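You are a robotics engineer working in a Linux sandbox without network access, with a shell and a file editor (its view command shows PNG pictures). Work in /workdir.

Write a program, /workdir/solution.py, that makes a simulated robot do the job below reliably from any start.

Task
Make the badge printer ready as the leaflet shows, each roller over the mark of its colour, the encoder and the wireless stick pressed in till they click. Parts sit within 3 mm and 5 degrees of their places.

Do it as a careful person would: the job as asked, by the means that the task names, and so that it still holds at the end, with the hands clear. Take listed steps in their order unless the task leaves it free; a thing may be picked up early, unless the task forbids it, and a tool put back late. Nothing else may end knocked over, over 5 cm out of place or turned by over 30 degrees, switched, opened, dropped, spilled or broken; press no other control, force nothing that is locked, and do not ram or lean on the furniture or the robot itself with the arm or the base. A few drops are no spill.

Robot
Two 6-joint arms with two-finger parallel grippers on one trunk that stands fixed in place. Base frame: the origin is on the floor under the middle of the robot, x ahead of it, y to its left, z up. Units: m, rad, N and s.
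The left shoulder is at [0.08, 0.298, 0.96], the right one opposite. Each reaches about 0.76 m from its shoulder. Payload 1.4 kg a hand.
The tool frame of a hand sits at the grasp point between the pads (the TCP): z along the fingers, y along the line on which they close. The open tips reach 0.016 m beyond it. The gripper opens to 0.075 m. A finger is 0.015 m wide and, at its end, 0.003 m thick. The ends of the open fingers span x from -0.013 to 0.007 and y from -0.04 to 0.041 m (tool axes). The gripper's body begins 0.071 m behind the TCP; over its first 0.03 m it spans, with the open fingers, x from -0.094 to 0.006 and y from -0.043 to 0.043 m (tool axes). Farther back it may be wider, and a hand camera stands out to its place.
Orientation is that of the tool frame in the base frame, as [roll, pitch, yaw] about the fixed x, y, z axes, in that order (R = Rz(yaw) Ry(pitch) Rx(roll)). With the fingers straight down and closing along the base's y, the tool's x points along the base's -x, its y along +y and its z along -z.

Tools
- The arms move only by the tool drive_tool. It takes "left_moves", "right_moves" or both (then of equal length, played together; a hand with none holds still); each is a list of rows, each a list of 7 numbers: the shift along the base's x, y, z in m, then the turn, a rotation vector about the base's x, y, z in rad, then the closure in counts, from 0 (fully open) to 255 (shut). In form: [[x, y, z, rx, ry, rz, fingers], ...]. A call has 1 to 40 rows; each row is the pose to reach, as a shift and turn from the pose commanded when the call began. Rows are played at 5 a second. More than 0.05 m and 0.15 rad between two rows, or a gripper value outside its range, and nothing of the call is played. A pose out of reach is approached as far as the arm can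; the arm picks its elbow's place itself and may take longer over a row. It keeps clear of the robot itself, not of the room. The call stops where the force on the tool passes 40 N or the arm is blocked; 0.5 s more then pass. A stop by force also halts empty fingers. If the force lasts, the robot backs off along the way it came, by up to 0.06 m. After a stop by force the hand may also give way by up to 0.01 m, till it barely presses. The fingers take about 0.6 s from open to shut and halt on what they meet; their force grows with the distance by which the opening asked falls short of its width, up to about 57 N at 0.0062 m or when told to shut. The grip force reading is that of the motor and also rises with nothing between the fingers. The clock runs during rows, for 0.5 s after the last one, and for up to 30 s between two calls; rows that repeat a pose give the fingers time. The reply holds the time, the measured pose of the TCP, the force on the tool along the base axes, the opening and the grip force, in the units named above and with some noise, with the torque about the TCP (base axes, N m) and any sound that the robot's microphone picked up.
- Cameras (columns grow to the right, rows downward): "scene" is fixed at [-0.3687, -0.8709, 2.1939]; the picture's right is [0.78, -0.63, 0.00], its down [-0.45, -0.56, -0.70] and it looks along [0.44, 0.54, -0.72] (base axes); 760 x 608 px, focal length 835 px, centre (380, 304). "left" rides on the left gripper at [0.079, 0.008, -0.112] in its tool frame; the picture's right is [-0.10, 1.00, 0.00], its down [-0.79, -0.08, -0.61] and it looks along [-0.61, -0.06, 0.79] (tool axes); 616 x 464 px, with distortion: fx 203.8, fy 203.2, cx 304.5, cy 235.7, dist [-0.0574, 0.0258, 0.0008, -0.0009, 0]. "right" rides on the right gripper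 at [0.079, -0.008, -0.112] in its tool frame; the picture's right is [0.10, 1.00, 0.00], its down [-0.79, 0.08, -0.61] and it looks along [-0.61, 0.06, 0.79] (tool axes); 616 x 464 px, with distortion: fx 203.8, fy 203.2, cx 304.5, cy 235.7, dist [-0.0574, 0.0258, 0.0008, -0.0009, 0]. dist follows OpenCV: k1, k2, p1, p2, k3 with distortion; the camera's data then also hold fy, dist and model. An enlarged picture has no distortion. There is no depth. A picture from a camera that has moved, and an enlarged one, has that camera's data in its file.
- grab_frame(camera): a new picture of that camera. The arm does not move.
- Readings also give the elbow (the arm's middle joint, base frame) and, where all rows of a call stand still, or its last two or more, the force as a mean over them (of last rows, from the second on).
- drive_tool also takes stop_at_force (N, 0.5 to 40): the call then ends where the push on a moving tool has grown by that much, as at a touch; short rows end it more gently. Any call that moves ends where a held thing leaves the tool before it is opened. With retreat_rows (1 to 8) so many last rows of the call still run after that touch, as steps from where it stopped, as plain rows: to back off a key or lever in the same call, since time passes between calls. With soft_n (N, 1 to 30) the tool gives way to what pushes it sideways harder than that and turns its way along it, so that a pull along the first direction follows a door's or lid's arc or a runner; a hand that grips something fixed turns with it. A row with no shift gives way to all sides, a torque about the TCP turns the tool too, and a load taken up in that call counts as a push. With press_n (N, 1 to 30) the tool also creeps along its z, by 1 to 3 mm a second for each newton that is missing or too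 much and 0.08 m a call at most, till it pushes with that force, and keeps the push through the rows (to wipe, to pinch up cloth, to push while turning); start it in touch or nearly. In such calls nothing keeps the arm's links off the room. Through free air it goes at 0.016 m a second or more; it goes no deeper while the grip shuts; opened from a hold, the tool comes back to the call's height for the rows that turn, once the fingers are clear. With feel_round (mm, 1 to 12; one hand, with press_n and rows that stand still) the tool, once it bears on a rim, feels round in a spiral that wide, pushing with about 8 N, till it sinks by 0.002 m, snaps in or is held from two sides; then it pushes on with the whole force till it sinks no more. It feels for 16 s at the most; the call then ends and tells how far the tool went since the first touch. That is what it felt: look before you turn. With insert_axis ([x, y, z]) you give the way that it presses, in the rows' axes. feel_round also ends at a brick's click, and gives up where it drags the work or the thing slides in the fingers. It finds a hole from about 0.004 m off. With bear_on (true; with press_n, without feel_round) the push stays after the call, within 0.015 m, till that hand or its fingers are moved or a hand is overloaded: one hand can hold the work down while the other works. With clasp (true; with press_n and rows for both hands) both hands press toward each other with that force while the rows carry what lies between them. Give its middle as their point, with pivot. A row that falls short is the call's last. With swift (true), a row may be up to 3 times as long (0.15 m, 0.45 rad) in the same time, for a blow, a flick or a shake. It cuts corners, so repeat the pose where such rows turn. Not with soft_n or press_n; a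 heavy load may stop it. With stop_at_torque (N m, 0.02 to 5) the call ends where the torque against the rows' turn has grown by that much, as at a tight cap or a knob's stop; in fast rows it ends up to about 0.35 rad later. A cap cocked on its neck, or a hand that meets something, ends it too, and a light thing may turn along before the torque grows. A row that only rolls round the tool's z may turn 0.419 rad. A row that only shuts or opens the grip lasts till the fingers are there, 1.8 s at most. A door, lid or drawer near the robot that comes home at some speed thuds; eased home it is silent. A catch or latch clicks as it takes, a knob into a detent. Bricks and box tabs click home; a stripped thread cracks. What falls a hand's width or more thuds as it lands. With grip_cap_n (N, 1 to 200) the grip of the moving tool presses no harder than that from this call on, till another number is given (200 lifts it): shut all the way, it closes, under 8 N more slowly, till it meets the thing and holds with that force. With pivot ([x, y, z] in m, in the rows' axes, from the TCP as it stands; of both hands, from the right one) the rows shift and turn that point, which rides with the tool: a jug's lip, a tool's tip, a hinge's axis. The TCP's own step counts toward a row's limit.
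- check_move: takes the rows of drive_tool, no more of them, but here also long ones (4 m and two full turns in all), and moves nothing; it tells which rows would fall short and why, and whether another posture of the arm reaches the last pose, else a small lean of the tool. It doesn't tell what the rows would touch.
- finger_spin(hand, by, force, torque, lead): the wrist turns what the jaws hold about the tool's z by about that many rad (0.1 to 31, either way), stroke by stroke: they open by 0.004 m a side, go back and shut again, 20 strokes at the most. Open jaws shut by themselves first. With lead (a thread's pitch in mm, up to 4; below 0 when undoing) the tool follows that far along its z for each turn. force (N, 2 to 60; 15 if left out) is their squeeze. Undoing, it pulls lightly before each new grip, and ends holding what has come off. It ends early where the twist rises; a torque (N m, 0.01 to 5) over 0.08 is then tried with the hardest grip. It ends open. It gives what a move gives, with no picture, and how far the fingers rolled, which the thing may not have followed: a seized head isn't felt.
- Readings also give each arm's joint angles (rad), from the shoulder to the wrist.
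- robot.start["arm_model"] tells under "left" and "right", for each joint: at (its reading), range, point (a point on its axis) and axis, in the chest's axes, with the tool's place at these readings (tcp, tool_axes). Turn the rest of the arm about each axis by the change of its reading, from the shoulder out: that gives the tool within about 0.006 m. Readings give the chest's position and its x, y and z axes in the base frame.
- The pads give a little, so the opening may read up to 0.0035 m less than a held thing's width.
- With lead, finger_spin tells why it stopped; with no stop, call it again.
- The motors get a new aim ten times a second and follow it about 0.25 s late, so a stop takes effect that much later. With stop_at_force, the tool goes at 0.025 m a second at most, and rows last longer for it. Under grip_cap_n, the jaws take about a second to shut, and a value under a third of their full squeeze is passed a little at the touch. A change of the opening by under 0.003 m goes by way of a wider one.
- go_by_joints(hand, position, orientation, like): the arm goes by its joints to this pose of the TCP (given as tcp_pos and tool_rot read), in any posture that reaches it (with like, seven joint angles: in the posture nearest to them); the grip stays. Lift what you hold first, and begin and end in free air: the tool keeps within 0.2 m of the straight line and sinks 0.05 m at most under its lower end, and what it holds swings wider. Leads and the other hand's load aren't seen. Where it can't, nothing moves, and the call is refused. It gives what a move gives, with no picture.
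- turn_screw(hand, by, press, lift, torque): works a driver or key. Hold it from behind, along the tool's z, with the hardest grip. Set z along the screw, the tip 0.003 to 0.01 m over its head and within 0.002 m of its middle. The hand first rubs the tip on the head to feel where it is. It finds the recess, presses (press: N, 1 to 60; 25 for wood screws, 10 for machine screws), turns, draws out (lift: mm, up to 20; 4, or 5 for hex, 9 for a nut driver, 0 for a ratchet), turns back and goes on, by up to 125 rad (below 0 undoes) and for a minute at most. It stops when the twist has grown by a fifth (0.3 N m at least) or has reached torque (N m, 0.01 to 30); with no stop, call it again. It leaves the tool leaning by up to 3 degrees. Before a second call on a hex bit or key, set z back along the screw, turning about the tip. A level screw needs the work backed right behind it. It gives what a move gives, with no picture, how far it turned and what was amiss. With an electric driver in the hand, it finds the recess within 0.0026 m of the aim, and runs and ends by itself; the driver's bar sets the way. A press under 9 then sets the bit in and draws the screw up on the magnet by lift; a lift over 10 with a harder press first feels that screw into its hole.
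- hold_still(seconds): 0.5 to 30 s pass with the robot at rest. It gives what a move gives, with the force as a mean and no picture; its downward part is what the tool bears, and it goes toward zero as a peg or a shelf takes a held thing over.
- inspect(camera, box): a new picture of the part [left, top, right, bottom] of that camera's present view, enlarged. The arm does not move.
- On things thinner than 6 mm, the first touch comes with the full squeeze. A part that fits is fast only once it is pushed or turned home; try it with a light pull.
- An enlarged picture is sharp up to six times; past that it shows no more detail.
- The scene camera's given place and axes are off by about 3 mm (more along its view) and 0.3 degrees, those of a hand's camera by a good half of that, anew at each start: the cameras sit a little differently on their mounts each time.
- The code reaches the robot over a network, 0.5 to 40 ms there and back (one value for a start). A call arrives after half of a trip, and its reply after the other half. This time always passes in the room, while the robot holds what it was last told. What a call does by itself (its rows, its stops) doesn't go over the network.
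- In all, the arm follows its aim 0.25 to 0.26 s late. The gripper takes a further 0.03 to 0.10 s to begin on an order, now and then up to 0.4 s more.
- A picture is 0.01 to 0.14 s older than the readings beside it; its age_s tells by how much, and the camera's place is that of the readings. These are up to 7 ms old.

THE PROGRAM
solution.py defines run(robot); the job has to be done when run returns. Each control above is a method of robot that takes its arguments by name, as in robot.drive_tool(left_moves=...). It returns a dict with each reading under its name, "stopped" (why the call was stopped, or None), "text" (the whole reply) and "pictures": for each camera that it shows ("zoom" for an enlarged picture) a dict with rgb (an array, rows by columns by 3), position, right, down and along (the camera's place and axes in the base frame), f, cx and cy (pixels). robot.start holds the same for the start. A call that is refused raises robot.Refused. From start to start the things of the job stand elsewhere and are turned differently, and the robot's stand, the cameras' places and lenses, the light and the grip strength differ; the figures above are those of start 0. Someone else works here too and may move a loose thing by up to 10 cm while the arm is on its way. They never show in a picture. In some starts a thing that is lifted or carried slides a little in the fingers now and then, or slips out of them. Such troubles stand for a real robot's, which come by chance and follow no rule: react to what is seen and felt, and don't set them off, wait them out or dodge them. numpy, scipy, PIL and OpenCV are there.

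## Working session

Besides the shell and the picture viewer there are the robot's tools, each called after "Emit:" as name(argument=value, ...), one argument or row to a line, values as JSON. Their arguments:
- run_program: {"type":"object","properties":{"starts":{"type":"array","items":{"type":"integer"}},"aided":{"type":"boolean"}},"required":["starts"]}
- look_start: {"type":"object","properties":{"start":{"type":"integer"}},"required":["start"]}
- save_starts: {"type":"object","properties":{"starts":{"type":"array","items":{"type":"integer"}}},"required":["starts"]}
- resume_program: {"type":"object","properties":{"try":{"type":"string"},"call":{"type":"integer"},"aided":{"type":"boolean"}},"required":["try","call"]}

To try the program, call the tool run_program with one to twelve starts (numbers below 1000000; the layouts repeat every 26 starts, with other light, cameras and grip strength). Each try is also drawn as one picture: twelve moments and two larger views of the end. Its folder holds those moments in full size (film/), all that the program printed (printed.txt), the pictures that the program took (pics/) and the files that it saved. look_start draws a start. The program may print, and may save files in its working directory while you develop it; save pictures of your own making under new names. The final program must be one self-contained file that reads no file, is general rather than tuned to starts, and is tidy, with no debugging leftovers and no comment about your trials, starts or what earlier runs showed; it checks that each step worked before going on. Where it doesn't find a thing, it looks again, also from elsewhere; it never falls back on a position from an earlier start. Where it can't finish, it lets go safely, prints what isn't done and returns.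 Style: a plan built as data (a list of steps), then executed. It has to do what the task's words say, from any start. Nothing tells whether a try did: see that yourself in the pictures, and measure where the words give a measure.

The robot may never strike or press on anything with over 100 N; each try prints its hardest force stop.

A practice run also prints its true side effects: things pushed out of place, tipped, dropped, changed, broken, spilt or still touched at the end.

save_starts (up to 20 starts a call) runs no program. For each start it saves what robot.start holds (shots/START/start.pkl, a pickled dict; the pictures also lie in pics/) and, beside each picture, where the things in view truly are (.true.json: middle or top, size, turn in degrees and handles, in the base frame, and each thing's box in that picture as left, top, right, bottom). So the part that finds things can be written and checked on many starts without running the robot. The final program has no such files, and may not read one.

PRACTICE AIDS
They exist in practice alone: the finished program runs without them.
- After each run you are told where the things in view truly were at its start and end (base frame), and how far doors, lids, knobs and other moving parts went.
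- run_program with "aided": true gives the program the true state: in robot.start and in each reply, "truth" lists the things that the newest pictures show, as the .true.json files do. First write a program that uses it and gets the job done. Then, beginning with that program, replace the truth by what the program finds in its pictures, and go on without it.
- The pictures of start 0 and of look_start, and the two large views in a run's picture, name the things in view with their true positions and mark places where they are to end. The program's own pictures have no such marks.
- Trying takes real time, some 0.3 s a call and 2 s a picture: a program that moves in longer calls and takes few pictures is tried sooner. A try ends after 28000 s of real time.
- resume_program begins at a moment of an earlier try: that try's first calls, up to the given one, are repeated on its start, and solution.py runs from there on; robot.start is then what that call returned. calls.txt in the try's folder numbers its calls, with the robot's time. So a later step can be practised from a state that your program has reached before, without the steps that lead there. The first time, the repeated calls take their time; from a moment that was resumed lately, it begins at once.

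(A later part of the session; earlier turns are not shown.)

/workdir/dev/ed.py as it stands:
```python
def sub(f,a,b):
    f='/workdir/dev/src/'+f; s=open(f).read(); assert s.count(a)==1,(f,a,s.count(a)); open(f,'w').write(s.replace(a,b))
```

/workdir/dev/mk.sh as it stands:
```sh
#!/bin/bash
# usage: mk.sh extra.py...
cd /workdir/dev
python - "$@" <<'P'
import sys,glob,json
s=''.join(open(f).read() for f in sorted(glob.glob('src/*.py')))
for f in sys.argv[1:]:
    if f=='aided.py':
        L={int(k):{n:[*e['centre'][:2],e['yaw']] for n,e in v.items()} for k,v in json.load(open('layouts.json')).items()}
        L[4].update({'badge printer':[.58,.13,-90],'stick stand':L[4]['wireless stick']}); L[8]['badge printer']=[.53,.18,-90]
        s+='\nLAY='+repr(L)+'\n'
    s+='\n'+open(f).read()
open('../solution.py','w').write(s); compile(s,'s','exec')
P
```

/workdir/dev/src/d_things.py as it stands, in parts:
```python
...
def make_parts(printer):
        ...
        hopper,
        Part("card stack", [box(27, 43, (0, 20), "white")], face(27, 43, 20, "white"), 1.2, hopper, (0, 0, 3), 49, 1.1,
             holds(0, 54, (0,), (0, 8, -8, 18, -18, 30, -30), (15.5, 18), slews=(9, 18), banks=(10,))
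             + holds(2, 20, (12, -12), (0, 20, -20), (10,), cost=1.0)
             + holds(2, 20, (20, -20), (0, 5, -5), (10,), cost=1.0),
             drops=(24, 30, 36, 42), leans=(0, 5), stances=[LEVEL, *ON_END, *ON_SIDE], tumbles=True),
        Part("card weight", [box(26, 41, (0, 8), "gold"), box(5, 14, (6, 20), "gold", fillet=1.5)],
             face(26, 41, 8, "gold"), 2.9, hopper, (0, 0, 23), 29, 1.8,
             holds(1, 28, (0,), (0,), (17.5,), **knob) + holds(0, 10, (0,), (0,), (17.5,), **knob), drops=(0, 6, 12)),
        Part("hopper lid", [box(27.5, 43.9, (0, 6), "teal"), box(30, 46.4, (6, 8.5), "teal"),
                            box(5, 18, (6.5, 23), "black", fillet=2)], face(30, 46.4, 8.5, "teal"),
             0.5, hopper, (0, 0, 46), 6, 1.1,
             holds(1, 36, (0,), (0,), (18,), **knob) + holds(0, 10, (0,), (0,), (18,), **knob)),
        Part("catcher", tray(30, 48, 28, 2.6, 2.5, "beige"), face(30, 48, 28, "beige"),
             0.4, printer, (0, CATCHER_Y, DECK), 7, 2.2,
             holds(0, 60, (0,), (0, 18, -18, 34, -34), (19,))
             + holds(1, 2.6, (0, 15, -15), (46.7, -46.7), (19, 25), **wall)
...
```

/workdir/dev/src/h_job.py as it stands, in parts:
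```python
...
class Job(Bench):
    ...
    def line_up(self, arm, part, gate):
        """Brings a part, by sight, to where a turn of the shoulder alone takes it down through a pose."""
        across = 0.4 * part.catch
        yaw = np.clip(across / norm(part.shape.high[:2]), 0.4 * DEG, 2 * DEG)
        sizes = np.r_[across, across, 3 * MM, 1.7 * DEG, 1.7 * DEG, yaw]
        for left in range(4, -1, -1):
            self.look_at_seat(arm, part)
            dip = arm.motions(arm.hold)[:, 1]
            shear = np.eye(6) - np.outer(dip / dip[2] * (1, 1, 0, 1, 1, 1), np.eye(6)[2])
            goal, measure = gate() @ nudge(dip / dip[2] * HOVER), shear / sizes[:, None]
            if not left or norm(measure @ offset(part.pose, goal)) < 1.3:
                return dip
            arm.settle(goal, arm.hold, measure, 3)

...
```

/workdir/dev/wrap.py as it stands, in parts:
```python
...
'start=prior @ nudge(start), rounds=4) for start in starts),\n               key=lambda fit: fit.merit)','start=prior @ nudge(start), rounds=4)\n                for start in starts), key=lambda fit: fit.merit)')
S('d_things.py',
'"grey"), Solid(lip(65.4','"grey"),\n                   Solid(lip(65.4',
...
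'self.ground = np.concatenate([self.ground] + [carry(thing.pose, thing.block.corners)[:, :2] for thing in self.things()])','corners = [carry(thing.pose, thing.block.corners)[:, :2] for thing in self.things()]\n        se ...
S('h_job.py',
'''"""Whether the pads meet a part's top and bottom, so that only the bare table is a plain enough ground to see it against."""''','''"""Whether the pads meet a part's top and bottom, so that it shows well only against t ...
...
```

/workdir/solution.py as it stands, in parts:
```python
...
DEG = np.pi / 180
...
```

```bash
cd /workdir/runs; a=$(grep -a -n "PLAN wireless" 056_start136/log.txt | head -1 | cut -d: -f1); sed -n "${a},\$p" 056_start136/log.txt | cut -c1-190; for d in 054_*; do echo $d; grep -a -B1 -A1 "heard: snap" $d/log.txt | grep -a REL | sed 's/.*push/push/; s/dq.*REL/ /'; done
```

```text
PLAN wireless stick left cost0.0 w9 gap 27 tilt0d q[-37  34  91  53   1  63] -> tilt0u q[ 14  40  68  70   1 -77] to [477.7 366.4 798.2]  c305 0.2s
   !! ['head pan, tilt: [0.304, 1.08]']
  l p28 dq[-39.1 -19.4 38.0 -18.9 -1.1 -27.9] miss[-0.1 0.3 -0.5 0.3 -0.1 -0.1] mm[0.7 -0.9 0.3] gap27.0 t668 c306 
    pic112 stick stand q0.68 n74 d[-0.5 -1.5 -0.9 -0.0 -0.2 0.1] sd[1.3 1.6 1.1 0.3 0.3 1.4]
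    pic112 wireless stick q0.54 n11 d[0.0 -0.1 -0.1 -0.0 -0.1 -0.6] sd[1.0 1.0 0.6 0.2 0.2 1.0]
   !! ['head pan, tilt: [0.304, 1.08]']
  l p8 dq[0.3 3.6 3.7 -7.1 0.2 0.9] miss[0.0 0.1 -0.2 0.0 0.0 0.1] mm[0.7 -0.3 -0.2] gap27.0 t670 c308 
    pic113 stick stand q0.57 n79 d[0.8 0.5 -0.5 -0.0 -0.1 -0.2] sd[0.7 0.9 0.7 0.2 0.2 0.3]
    pic113 wireless stick q0.49 n12 d[0.0 0.0 -0.0 -0.0 0.0 0.1] sd[0.3 0.4 0.5 0.2 0.2 0.7]
   !! ['head pan, tilt: [0.304, 1.08]']
  l p8 dq[-0.2 2.7 1.9 -4.5 0.0 -0.2] miss[0.1 -0.1 0.2 -0.2 -0.0 -0.1] mm[0.4 0.7 0.3] gap27.0 t673 c310 
   !! ['head pan, tilt: [0.304, 1.08]']
  fingers 0.0 -> 8.2
   !! ['head pan, tilt: [0.304, 1.08]']
  l p8 dq[0.0 -4.1 -2.6 6.7 -0.0 0.0] miss[-0.0 0.1 -0.0 0.1 -0.0 0.1] mm[-0.3 0.4 -0.3] gap8.2 t678 c312 
    pic114 wireless stick q0.46 n10 d[0.2 0.6 -0.3 0.4 -0.2 -0.4] sd[1.0 1.8 1.5 2.0 1.2 1.2]
    pic114 wireless stick q0.60 n11 d[0.4 1.1 -1.4 -0.1 -0.4 -0.2] sd[1.0 5.3 4.0 7.0 1.2 1.2]
    pic114 wireless stick q0.66 n11 d[0.6 1.2 -1.5 -0.2 -0.4 -2.1] sd[2.9 9.1 7.0 12.0 5.0 5.0]
RELEASE cost0.0 gap17 drop0.0 at[477.8 366.4 -179.0] wanted [477.7 366.4 1.0]
   !! ['head pan, tilt: [0.304, 1.08]']
  l p28 dq[39.1 4.5 -19.3 14.3 0.0 27.1] miss[0.2 -0.4 0.6 -0.3 -0.5 0.0] mm[-1.7 2.6 0.6] gap8.2 t684 c314 REL[-1.7 3.2 34.3 -0.0 0.8 -179.9]
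    pic115 wireless stick q0.47 n6 d[-0.0 -0.0 0.1 -0.1 0.1 0.0] sd[0.3 0.4 0.3 0.5 0.3 0.3]
    pic115 wireless stick q0.54 n9 d[-0.1 -0.9 1.9 0.6 0.0 0.1] sd[1.0 5.4 4.0 7.0 1.2 1.2]
    pic115 wireless stick q0.48 n8 d[-0.1 -1.2 2.7 1.2 -0.1 0.0] sd[3.0 9.3 7.0 12.0 5.0 5.0]
    pic115 ? q0.49 n190 d[-1.3 -1.1 0.8 -0.2 -0.0 -0.3] sd[1.4 1.7 1.2 0.3 0.3 0.3]
    pic115 ? q0.49 n191 d[-1.4 -1.3 1.0 -0.4 -0.0 -0.3] sd[4.3 4.2 4.0 0.7 0.7 0.7]
   !! ['head pan, tilt: [0.304, 1.08]']
  l p8 dq[-0.1 1.3 2.2 -3.4 0.8 0.3] miss[0.1 -0.1 -0.1 0.1 -0.1 0.1] mm[0.3 1.2 1.1] gap8.2 t687 c316 REL[0.3 1.3 16.1 0.1 -0.1 -180.0]
    pic116 wireless stick q0.55 n6 d[-0.0 -0.0 0.0 -0.1 0.0 0.0] sd[0.3 0.4 0.3 0.5 0.3 0.3]
    pic116 wireless stick q0.58 n7 d[-0.1 -0.6 1.2 0.6 0.2 -0.1] sd[1.0 5.4 4.0 7.0 1.2 1.2]
    pic116 wireless stick q0.58 n8 d[-0.1 -0.9 2.0 1.0 0.1 -0.5] sd[3.0 9.3 7.0 12.0 5.0 5.0]
    pic116 ? q0.48 n175 d[0.0 1.3 -0.1 -0.1 0.1 0.1] sd[0.7 1.1 0.7 0.2 0.2 0.2]
    pic116 ? q0.47 n172 d[-0.1 1.0 -0.0 -0.2 0.2 0.1] sd[4.0 3.9 3.9 0.6 0.6 0.6]
   !! ['head pan, tilt: [0.304, 1.08]']
  l p5 dq[0.0 0.0 0.0 -0.5 0.0 0.0] miss[0.0 -0.1 0.1 0.1 0.0 -0.1] mm[-1.1 0.1 0.3] gap8.2 t689 c318 REL[1.5 0.2 16.7 0.9 0.3 -179.9]
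   !! ['head pan, tilt: [0.304, 1.08]']
  l p5 dq[0.0 0.2 0.0 0.0 0.0 1.5] miss[0.0 0.3 -0.2 0.2 -0.0 -0.1] mm[-0.4 0.1 -1.1] gap8.2 t691 c319 REL[1.4 0.4 13.9 -0.1 -0.3 178.6]
   !! ['head pan, tilt: [0.304, 1.08]']
  l p5 dq[0.0 0.0 0.0 0.0 0.0 0.3] miss[0.0 -0.1 0.2 -0.2 -0.0 -0.1] mm[0.2 0.2 0.1] gap8.2 t692 c320 REL[1.9 0.6 14.0 -0.4 -0.4 178.5]
    pic117 wireless stick q0.60 n7 d[-0.1 -0.0 0.0 -0.1 0.0 0.0] sd[0.3 0.4 0.3 0.5 0.3 0.3]
    pic117 wireless stick q0.63 n8 d[-0.2 -0.6 1.2 0.5 0.2 -0.1] sd[1.0 5.4 4.0 7.0 1.2 1.2]
    pic117 wireless stick q0.61 n9 d[-0.2 -0.8 1.7 0.8 0.5 -1.6] sd[3.0 9.3 7.0 12.0 5.0 5.0]
    pic117 ? q0.51 n177 d[0.3 0.4 0.3 -0.1 -0.1 0.1] sd[0.9 1.3 0.8 0.2 0.2 0.2]
    pic117 ? q0.51 n178 d[0.3 0.3 0.4 -0.1 -0.1 0.1] sd[4.0 4.0 3.9 0.6 0.6 0.6]
   !! ['head pan, tilt: [0.304, 1.08]']
  l p4 dq[0.0 1.3 0.0 0.0 0.0 0.0] miss[-0.0 -0.7 -0.1 0.1 -0.0 0.1] mm[1.4 0.0 4.8] gap8.2 t695 c322 REL[0.5 0.1 9.8 0.6 -0.6 178.3]
   !! ['head pan, tilt: [0.304, 1.08]']
  l p8 push17 dq[0.0 0.1 0.2 -0.4 -0.0 0.0] miss[0.1 -0.3 0.1 -0.1 -0.2 -0.0] mm[0.3 1.2 1.9] gap8.2 t698 c323 REL[1.0 1.4 9.7 0.2 -0.8 178.4]
   !! ['head pan, tilt: [0.304, 1.08]']
  l p8 dq[-0.0 -0.7 -1.1 1.8 0.0 -0.0] miss[-0.0 -0.0 -0.2 0.1 0.0 -0.0] mm[0.7 -0.1 1.0] gap8.2 t700 c324 REL[1.8 1.3 20.0 -0.0 -0.8 178.4]
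   !! ['head pan, tilt: [0.304, 1.08]']
  l p8 dq[0.1 0.1 0.9 -1.0 0.5 -1.5] miss[-0.0 -0.1 0.4 -0.3 0.0 0.0] mm[-1.0 -0.4 -1.2] gap8.2 t702 c325 REL[-1.5 -0.4 13.8 0.1 0.0 179.9]
    pic118 wireless stick q0.47 n5 d[-0.0 -0.0 0.0 -0.1 0.0 0.0] sd[0.3 0.4 0.3 0.5 0.3 0.3]
    pic118 wireless stick q0.57 n6 d[-0.1 -0.7 1.4 0.4 0.2 -0.1] sd[1.0 5.4 4.0 7.0 1.2 1.2]
    pic118 wireless stick q0.50 n6 d[-0.2 -0.9 2.0 0.9 0.5 -0.7] sd[3.0 9.3 7.0 12.0 5.0 5.0]
    pic118 ? q0.49 n180 d[-0.2 0.7 -0.0 -0.0 -0.0 0.1] sd[0.9 1.4 0.8 0.2 0.2 0.2]
    pic118 ? q0.50 n182 d[-0.2 0.6 0.0 -0.1 -0.0 0.1] sd[4.1 4.0 3.9 0.6 0.6 0.6]
   !! ['head pan, tilt: [0.304, 1.08]']
  l p5 dq[0.0 0.0 0.0 -0.6 0.0 0.0] miss[0.0 -0.0 -0.0 -0.4 -0.0 0.1] mm[1.8 0.4 0.1] gap8.2 t704 c327 REL[4.0 0.2 15.5 -1.8 0.6 179.7]
   !! ['head pan, tilt: [0.304, 1.08]']
  l p5 dq[0.0 0.0 0.0 0.0 0.0 -2.4] miss[-0.0 -0.0 -0.0 -0.1 -0.0 -0.1] mm[0.3 -0.3 0.1] gap8.2 t706 c328 REL[2.5 -0.1 15.5 1.8 -0.6 -177.9]
   !! ['head pan, tilt: [0.304, 1.08]']
  l p5 dq[0.0 0.0 0.0 0.0 0.0 -0.4] miss[-0.0 0.1 -0.1 0.1 -0.1 0.0] mm[0.2 0.2 0.1] gap8.2 t707 c329 REL[2.3 0.2 15.6 1.7 -0.5 -177.6]
    pic119 wireless stick q0.52 n7 d[-0.0 -0.0 -0.0 0.0 0.0 -0.0] sd[0.2 0.4 0.3 0.5 0.3 0.3]
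    pic119 wireless stick q0.56 n8 d[-0.1 -0.2 0.5 0.5 0.0 -0.2] sd[1.0 5.2 4.0 7.0 1.2 1.2]
    pic119 wireless stick q0.58 n8 d[-0.0 -0.3 0.9 1.0 0.1 -1.1] sd[2.9 9.1 7.0 12.0 5.0 5.0]
    pic119 ? q0.50 n179 d[0.5 0.4 0.0 0.0 -0.1 0.0] sd[0.9 1.3 0.8 0.2 0.2 0.2]
    pic119 ? q0.50 n179 d[0.5 0.5 -0.1 0.1 -0.1 0.0] sd[4.0 4.0 3.9 0.6 0.6 0.6]
   !! ['head pan, tilt: [0.304, 1.08]']
  l p4 dq[0.0 1.5 0.0 0.0 0.0 0.0] miss[0.1 -0.7 0.1 0.2 -0.3 0.1] mm[-0.1 1.6 4.6] gap8.2 t710 c331 REL[-1.7 1.5 9.6 -0.0 -0.2 -177.6]
   !! ['head pan, tilt: [0.304, 1.08]', 'heard: snap']
  l p8 push17 dq[0.0 0.2 0.2 -0.4 -0.0 0.0] miss[0.1 0.7 0.1 -0.5 -0.1 -0.1] mm[0.1 0.6 -5.0] gap8.2 t713 c332 REL[-1.8 2.1 2.6 -0.4 -0.2 -177.5]
   !! ['head pan, tilt: [0.304, 1.08]']
  fingers 17.2 -> 17.1
   !! ['head pan, tilt: [0.304, 1.08]']
  l p8 dq[-0.0 -2.6 -5.2 7.8 0.0 -0.0] miss[-0.0 0.3 -0.4 0.3 0.0 0.1] mm[0.2 -0.3 -0.8] gap17.1 t717 c334 
    pic120 ? q0.51 n205 d[-0.4 1.2 0.0 0.0 0.0 0.0] sd[1.1 1.5 0.9 0.2 0.2 0.2]
    pic120 ? q0.50 n202 d[-0.4 1.2 0.1 0.0 0.0 0.0] sd[4.2 4.1 3.9 0.6 0.6 0.6]
    pic120 wireless stick q0.20 n3 d[0.6 -0.4 -0.2 0.0 0.1 -0.1] sd[0.5 0.5 0.5 0.2 0.2 0.4]
    pic120 wireless stick q0.63 n11 d[1.3 -2.1 1.8 -0.5 -0.1 3.4] sd[5.0 5.0 5.0 6.0 6.0 6.0]
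    pic120 wireless stick q0.37 n6 d[0.7 -0.1 0.1 -0.0 0.0 0.2] sd[0.5 0.5 0.5 0.2 0.2 0.4]
DONE wireless stick True [0.5 -0.0 0.0 -0.0 0.0 0.1] t717
SAY The printer is ready.
   !! ['head pan, tilt: [0.304, 1.08]']
   !! ['head pan, tilt: [0.304, 1.08]']
  l p28 dq[46.9 -35.4 33.5 -9.5 -1.5 -89.0] miss[0.1 -0.1 -0.3 0.1 -0.1 0.3] mm[0.1 1.9 1.9] gap17.1 t727 c337 
054_start113
  l p4  [2.5 0.0 8.3 -0.0 0.1 -180.0]
push10  [1.6 0.9 0.8 -0.3 0.3 -179.9]
  l p4  [-1.4 -0.6 8.8 0.2 1.1 1.4]
push17  [-2.0 -0.7 0.4 0.2 1.2 1.4]
054_start114
  l p4  [-0.3 0.8 5.1 1.4 0.4 -179.9]
push10  [0.7 0.5 -0.7 1.8 0.3 -180.0]
  l p4  [-0.9 -0.5 9.3 -0.3 0.6 2.0]
push17  [-1.8 -0.6 2.8 -0.3 0.6 2.0]
054_start116
  l p4  [-0.5 0.1 4.2 -0.0 2.6 0.7]
push10  [-0.4 0.2 -0.1 0.1 2.5 0.8]
  l p4  [-1.7 0.1 9.0 -1.1 -0.1 -178.7]
push17  [-2.1 0.0 0.6 -1.7 0.1 -178.6]
054_start117
  l p4  [-1.2 0.4 4.6 -1.5 0.5 -178.6]
push10  [-1.0 -0.3 -0.3 -1.7 0.5 -178.6]
  l p4  [-0.6 -0.8 10.0 -0.4 0.7 1.7]
push17  [-2.5 -2.2 2.3 -0.7 1.3 1.6]
054_start118
  l p4  [-1.2 -0.5 4.4 0.3 0.8 0.2]
push10  [-1.0 -0.9 0.2 0.3 0.7 0.1]
  l p4  [-1.3 0.7 9.3 0.6 0.8 -2.0]
push17  [-1.8 1.2 1.3 0.6 1.3 -2.1]
054_start119
  l p4  [-0.4 0.3 7.4 6.3 -0.5 179.6]
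push10  [-0.5 1.2 0.4 6.1 -0.4 179.6]
  l p4  [-1.8 -0.1 8.7 -0.1 0.8 1.1]
push17  [-1.9 1.0 0.5 -0.2 1.0 1.2]
054_start120
  l p4  [0.9 0.4 8.1 4.2 -1.3 179.3]
push10  [0.7 1.3 0.8 4.5 -1.3 179.4]
  l p4  [0.0 -0.4 9.7 -0.5 -0.5 -179.3]
push17  [-0.8 0.4 1.0 -0.9 -0.4 -179.2]
054_start121
  l p4  [-0.5 0.4 5.2 0.2 0.6 -0.1]
push10  [-0.1 -0.6 0.1 0.0 0.5 -0.2]
  l p4  [-1.1 0.6 9.2 1.7 -0.6 178.6]
push17  [-2.1 0.7 1.1 2.7 -0.6 178.6]
054_start122
  l p4  [-0.1 0.4 4.6 0.1 -0.5 -0.1]
push10  [0.4 0.5 -0.7 0.1 -0.5 0.0]
  l p4  [-0.6 0.8 7.6 0.1 0.5 0.3]
push17  [-0.7 0.5 -0.1 0.2 0.7 0.3]
054_start123
  l p4  [-1.1 0.7 4.7 2.2 0.8 179.8]
push10  [-0.3 0.2 -0.2 2.0 0.8 179.7]
  l p4  [-0.8 -0.8 9.9 -0.7 -0.3 -179.9]
push17  [-1.6 -0.8 2.2 -1.1 -0.5 -179.8]
054_start124
  l p4  [-0.7 -0.5 4.8 0.1 0.8 -1.6]
push10  [-0.9 -1.5 -0.4 -0.0 0.7 -1.8]
  l p4  [-1.4 0.9 9.3 1.2 -0.2 178.9]
push17  [-2.4 1.0 1.2 1.6 -0.2 179.0]
054_start127
  r p4  [-0.3 -0.2 4.0 -0.9 3.3 0.8]
push10  [-0.1 -0.0 0.2 -0.9 3.2 0.8]
  l p4  [-1.7 0.8 8.3 -0.2 0.1 -0.8]
push17  [-2.0 0.2 0.9 -0.6 0.1 -0.8]
```

```bash
cd /workdir/runs; for d in 054_* 056_*; do echo "== $d"; awk '/^PLAN card weight/{buf=""} {buf=buf"\n"$0} /^DONE card weight/{print buf}' $d/log.txt | grep -a -v "head pan" > /tmp/w.txt; grep -a -E "^(PLAN|RELEASE)" /tmp/w.txt | sed 's/q\[[^]]*\]//g' | cut -c1-100; grep -a REL\\[ /tmp/w.txt | tail -5 | sed 's/dq.*REL/ /' | tr '\n' ';'; echo; grep -a -E "card weight q|^DONE" /tmp/w.txt | tail -3 | cut -c1-90; done
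```

```text
== 054_start113
PLAN card weight right cost0.9 w28 gap 46 tilt30d  -> tilt30d  to [584.4 -106.4 822.3]  c253 0.7s
RELEASE cost0.4 gap36 drop0.0 at[584.5 -106.3 -0.9] wanted [584.4 -106.4 -0.9]
  r p5  [-0.7 -0.5 36.7 0.4 0.3 179.8];  r p4  [0.9 0.9 25.5 -1.1 -0.2 179.8];  r p4  [-0.7 0.0 18.4 -0.4 -0.0 179.7];  r p4  [-0.4 -0.2 10.4 -0.5 -0.0 179.8];  r p4  [-1.8 0.4 1.3 -0.2 0.0 179.7];
    pic105 card weight q0.71 n31 d[1.6 0.4 0.4 0.3 0.2 -0.2] sd[5.0 5.0 5.0 6.0 6.0 6.0]
    pic105 card weight q0.57 n25 d[1.2 0.3 0.7 0.0 0.0 -0.1] sd[0.5 0.4 0.4 0.2 0.2 0.4]
DONE card weight True [0.9 0.2 0.5 0.0 0.0 -0.1] t586
== 054_start114
PLAN card weight right cost1.5 w28 gap 46 tilt40d  -> tilt40d  to [569.6 -2.9 822.9]  c259 0.4s
RELEASE cost0.6 gap36 drop0.0 at[569.7 -2.8 -0.7] wanted [569.6 -2.9 -0.7]
  r p4  [0.3 -1.2 22.6 1.8 0.2 -179.9];  r p4  [-0.3 -1.8 17.8 1.4 -0.1 -179.9];  r p4  [0.4 0.0 8.5 1.4 0.1 -180.0];  r p4  [-0.1 -0.4 1.7 1.1 -0.3 -179.9];  r p4  [-1.4 -1.2 1.9 0.3 -0.4 -180.0];
    pic112 card weight q0.51 n15 d[1.6 -0.1 1.2 0.1 0.6 0.4] sd[5.0 5.0 5.0 6.0 6.0 6.0]
    pic112 card weight q0.13 n4 d[-0.1 0.1 -0.0 0.0 0.0 -0.0] sd[0.5 0.4 0.4 0.2 0.2 0.4]
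DONE card weight True [0.0 0.0 0.0 -0.0 -0.0 -0.0] t627
== 054_start116
PLAN card weight right cost1.7 w28 gap 46 tilt30d  -> tilt30d  to [582.2 -109.2 822.1]  c408 0.3s
RELEASE cost0.6 gap36 drop0.0 at[582.2 -109.5 -1.0] wanted [582.2 -109.2 -1.0]
  r p4  [0.2 0.1 27.9 0.7 0.1 -179.9];  r p4  [-1.1 -0.4 22.3 0.1 -0.0 -180.0];  r p4  [0.4 0.3 12.5 0.1 -0.0 -180.0];  r p4  [-0.7 0.1 4.7 0.1 0.0 -180.0];  r p4  [-2.0 -0.5 1.3 0.2 0.2 180.0];
    pic146 card weight q0.57 n19 d[2.4 1.1 0.4 0.8 -0.2 0.1] sd[5.0 5.0 5.0 6.0 6.0 6.0]
    pic146 card weight q0.34 n14 d[1.1 0.7 0.9 0.0 -0.0 0.0] sd[0.5 0.4 0.4 0.2 0.2 0.4]
DONE card weight True [0.9 0.6 0.6 0.0 -0.0 -0.0] t831
== 054_start117
PLAN card weight left cost0.5 w28 gap 46 tilt25d  -> tilt25d  to [531.8 56.1 822.6]  c256 1.3s
RELEASE cost0.3 gap36 drop0.0 at[531.8 56.1 0.6] wanted [531.8 56.1 0.6]
  l p4  [1.0 -0.8 25.4 2.0 -0.1 -179.6];  l p4  [1.2 -0.9 15.0 2.4 -0.3 -179.7];  l p4  [-0.3 -0.2 6.5 2.4 -0.3 -179.6];  l p4  [-1.9 0.8 1.8 1.8 -0.1 -179.6];  l p4  [-2.2 1.2 1.8 1.1 0.3 -179.7];
    pic107 card weight q0.50 n19 d[2.2 -1.4 0.6 -0.0 0.5 0.2] sd[5.0 5.0 5.0 6.0 6.0 6.0]
    pic107 card weight q0.17 n6 d[0.0 -0.9 -0.1 -0.0 -0.0 -0.1] sd[0.5 0.4 0.4 0.2 0.2 0.4
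DONE card weight True [-0.0 0.0 0.0 -0.0 -0.0 -0.0] t621
== 054_start118
PLAN card weight left cost1.7 w28 gap 46 tilt45d  -> tilt45d  to [532.8 56.5 821.5]  c214 0.8s
RELEASE cost0.6 gap36 drop0.0 at[532.8 56.4 -179.1] wanted [532.8 56.5 -179.1]
  l p4  [-0.7 1.0 23.6 -1.5 1.3 -179.6];  l p4  [1.3 0.2 16.6 -0.9 0.9 -179.7];  l p4  [0.3 -1.6 8.1 -1.0 0.7 -179.6];  l p4  [2.1 -1.2 2.1 -0.5 0.4 -179.5];  l p4  [2.6 -2.4 1.8 0.2 -0.2 -179.5];
    pic82 card weight q0.47 n15 d[-0.1 1.6 1.6 -0.2 1.0 0.1] sd[5.0 5.0 5.0 6.0 6.0 6.0]
    pic82 card weight q0.11 n3 d[-0.5 0.2 0.4 0.0 -0.0 -0.1] sd[0.5 0.4 0.4 0.2 0.2 0.4]
DONE card weight True [0.0 0.0 0.0 0.0 0.0 0.0] t506
== 054_start119
PLAN card weight right cost1.9 w28 gap 46 tilt45d  -> tilt45d  to [627.0 -51.8 822.4]  c295 0.4s
RELEASE cost0.8 gap36 drop0.0 at[626.8 -51.9 0.0] wanted [627.0 -51.8 0.0]
  r p4  [1.4 -0.2 11.3 2.1 -0.5 -180.0];  r p4  [-0.8 -1.8 8.9 1.4 -0.8 -179.9];  r p4  [-2.8 -0.5 8.1 0.6 -0.7 -179.9];  r p8 push5  [-2.5 -0.8 8.1 0.4 -0.5 -179.9];  r p4  [-2.1 -1.3 8.6 -1.0 -1.3 -179.8];
    pic114 card weight q0.54 n14 d[2.5 0.5 0.9 -0.2 -0.3 0.2] sd[5.0 5.0 5.0 6.0 6.0 6.0]
    pic114 card weight q0.17 n5 d[0.3 0.3 0.3 -0.0 0.0 -0.0] sd[0.5 0.4 0.4 0.2 0.2 0.4]
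DONE card weight True [-0.0 0.0 0.0 -0.0 0.0 -0.0] t719
== 054_start120
PLAN card weight left cost3.3 w28 gap 46 tilt55d  -> tilt55d  to [637.1 -21.5 828.5]  c330 2.2s
RELEASE cost2.0 gap36 drop0.006 at[637.0 -21.5 -2.4] wanted [637.1 -21.5 -2.4]
  l p5  [-1.4 0.5 36.5 -0.2 1.1 -179.7];  l p4  [-0.3 0.3 30.0 0.9 0.4 -179.6];  l p4  [-0.4 0.8 22.9 0.6 0.6 -179.7];  l p4  [-0.2 0.1 14.7 0.5 0.6 -179.7];  l p4  [-0.4 -0.1 5.8 0.4 0.7 -179.6];
    pic133 card weight q0.60 n14 d[-0.6 0.1 1.0 0.3 -0.4 0.0] sd[5.0 5.0 5.0 6.0 6.0 6.0]
    pic133 card weight q0.52 n11 d[0.2 -0.0 0.4 -0.0 -0.0 -0.0] sd[0.5 0.4 0.4 0.2 0.2 0.4
DONE card weight True [0.1 -0.0 0.2 0.0 0.0 -0.0] t764
== 054_start121
PLAN card weight right cost1.0 w28 gap 46 tilt30d  -> tilt30d  to [536.8 -9.6 821.1]  c189 0.7s
RELEASE cost0.7 gap36 drop0.0 at[536.7 -9.0 179.0] wanted [536.8 -9.6 178.9]
  r p4  [-0.2 0.7 7.1 -0.3 0.3 -0.2];  r p4  [-1.7 -0.3 3.0 -0.6 0.8 -0.2];  r p4  [-1.7 -0.2 3.2 -0.7 0.9 -0.2];  r p8 push5  [-1.9 -0.0 2.8 -0.7 1.0 -0.2];  r p4  [-1.0 -0.8 3.4 -1.1 1.4 -0.3];
    pic82 card weight q0.60 n25 d[-1.2 -0.1 0.4 -0.1 -0.3 -0.1] sd[5.0 5.0 5.0 6.0 6.0 6.0
    pic82 card weight q0.55 n23 d[-1.0 -0.1 0.6 -0.0 -0.0 -0.0] sd[0.5 0.4 0.4 0.2 0.2 0.4
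DONE card weight True [-0.7 -0.1 0.4 -0.0 -0.0 -0.0] t423
== 054_start122
PLAN card weight right cost3.6 w28 gap 46 tilt45d  -> tilt45d  to [596.9 0.3 821.2]  c224 2.2s
RELEASE cost0.8 gap36 drop0.0 at[596.9 0.4 -179.9] wanted [596.9 0.3 -179.9]
  r p4  [-0.8 -0.3 26.8 -0.9 -1.0 -179.8];  r p4  [0.9 -0.2 18.7 -0.7 -0.9 -179.9];  r p4  [0.4 -0.0 9.9 -0.6 -0.7 -179.9];  r p4  [0.3 -0.6 2.2 -0.5 -0.7 -180.0];  r p4  [2.3 1.7 1.9 0.5 -0.2 -179.9];
    pic95 card weight q0.56 n17 d[1.3 -1.9 2.5 -0.1 -0.1 0.5] sd[5.0 5.0 5.0 6.0 6.0 6.0]
    pic95 card weight q0.12 n3 d[0.0 -0.1 -0.0 -0.0 -0.0 0.0] sd[0.5 0.4 0.4 0.2 0.2 0.4]
DONE card weight True [-0.0 0.0 0.0 0.0 0.0 -0.0] t534
== 054_start123
PLAN card weight left cost0.1 w28 gap 46 tilt15d  -> tilt15d  to [476.3 151.2 822.1]  c227 0.3s
RELEASE cost0.1 gap36 drop0.0 at[476.3 151.1 -179.8] wanted [476.3 151.2 -179.8]
  l p5  [2.2 -1.1 36.1 -0.6 0.6 179.7];  l p4  [-0.7 0.0 25.3 1.4 -0.0 179.6];  l p4  [-0.1 -0.6 17.2 1.6 0.0 179.6];  l p4  [-0.1 -0.2 8.6 1.6 -0.1 179.7];  l p4  [0.2 -0.1 1.3 1.8 -0.1 179.7];
    pic102 card weight q0.63 n33 d[-0.6 0.0 0.2 0.3 0.5 -0.6] sd[5.0 5.0 5.0 6.0 6.0 6.0]
    pic102 card weight q0.58 n31 d[-0.5 0.1 0.3 -0.0 0.0 -0.2] sd[0.5 0.4 0.4 0.2 0.2 0.4]
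DONE card weight True [-0.4 0.1 0.2 -0.0 0.0 -0.2] t533
== 054_start124
PLAN card weight left cost0.8 w28 gap 46 tilt30d  -> tilt30d  to [537.5 89.2 822.1]  c241 1.1s
RELEASE cost0.2 gap36 drop0.0 at[537.5 89.1 178.7] wanted [537.5 89.2 178.7]
  l p5  [1.9 -0.1 34.6 -0.4 -0.6 -179.8];  l p4  [-0.5 0.5 24.5 -2.2 0.3 -179.9];  l p4  [-0.5 0.4 14.6 -2.4 0.5 -179.8];  l p4  [-0.4 0.7 4.8 -2.6 0.7 -179.8];  l p4  [1.0 0.5 1.4 -1.9 0.3 -179.8];
    pic102 card weight q0.55 n24 d[-0.5 0.5 1.0 -0.5 -0.7 0.2] sd[5.0 5.0 5.0 6.0 6.0 6.0]
    pic102 card weight q0.46 n20 d[-1.0 0.4 0.6 -0.0 -0.1 -0.0] sd[0.5 0.4 0.4 0.2 0.2 0.4
DONE card weight True [-0.8 0.3 0.4 -0.0 -0.0 -0.1] t611
== 054_start127
PLAN card weight right cost0.6 w28 gap 46 tilt30d  -> tilt30d  to [588.1 -193.8 821.7]  c292 0.5s
RELEASE cost0.2 gap36 drop0.0 at[588.2 -193.9 0.8] wanted [588.1 -193.8 0.8]
  r p4  [0.4 0.1 26.1 -1.2 -0.4 179.9];  r p4  [-1.4 -0.5 21.2 -0.4 -0.2 179.9];  r p4  [-1.0 0.1 15.8 -0.2 -0.2 179.9];  r p4  [-0.2 0.3 5.8 0.2 -0.1 179.9];  r p4  [-0.8 0.0 1.5 0.8 0.0 180.0];
    pic113 card weight q0.69 n30 d[0.4 -0.1 0.8 0.0 -0.1 -0.2] sd[5.0 5.0 5.0 6.0 6.0 6.0]
    pic113 card weight q0.65 n28 d[0.6 -0.1 0.5 0.0 -0.0 -0.1] sd[0.5 0.4 0.4 0.2 0.2 0.4]
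DONE card weight True [0.5 -0.1 0.4 0.0 -0.0 -0.1] t735
== 056_start136
PLAN card weight right cost3.3 w28 gap 46 tilt55d  -> tilt55d  to [530.2 106.0 827.7]  c219 0.9s
RELEASE cost1.3 gap36 drop0.006 at[530.1 106.1 1.1] wanted [530.2 106.0 1.1]
  r p8  [-0.5 -1.3 37.6 -0.2 -0.4 -179.6];  r p4  [0.2 -0.2 30.1 0.6 0.5 -179.6];  r p4  [-0.4 -0.4 23.4 0.2 0.1 -179.7];  r p4  [-0.1 -1.0 15.9 0.0 -0.1 -179.6];  r p4  [-0.1 -0.6 6.7 0.0 -0.1 -179.6];
    pic90 card weight q0.62 n17 d[-1.6 0.4 1.5 -0.4 -0.8 -0.7] sd[5.0 5.0 5.0 6.0 6.0 6.0]
    pic90 card weight q0.38 n8 d[-0.0 0.4 0.2 -0.0 -0.0 -0.0] sd[0.5 0.4 0.4 0.2 0.2 0.4]
DONE card weight True [-0.0 0.3 0.1 -0.0 -0.0 -0.0] t510
```

```bash
cd /workdir/dev; python - <<'P'
from ed import sub
sub('h_job.py','0.4 * DEG, 2 * DEG)\n        sizes','0.4 * DEG, 1 * DEG)\n        sizes')
sub('d_things.py','drops=(0, 6, 12)','drops=(4, 8, 12)')
P
./mk.sh; diff final_v1.py ../solution.py; cp ../solution.py final_v2.py
```

```text
803c803
<              holds(1, 28, (0,), (0,), (17.5,), **knob) + holds(0, 10, (0,), (0,), (17.5,), **knob), drops=(0, 6, 12)),
---
>              holds(1, 28, (0,), (0,), (17.5,), **knob) + holds(0, 10, (0,), (0,), (17.5,), **knob), drops=(4, 8, 12)),
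2140c2140
<         yaw = np.clip(across / norm(part.shape.high[:2]), 0.4 * DEG, 2 * DEG)
---
>         yaw = np.clip(across / norm(part.shape.high[:2]), 0.4 * DEG, 1 * DEG)
```

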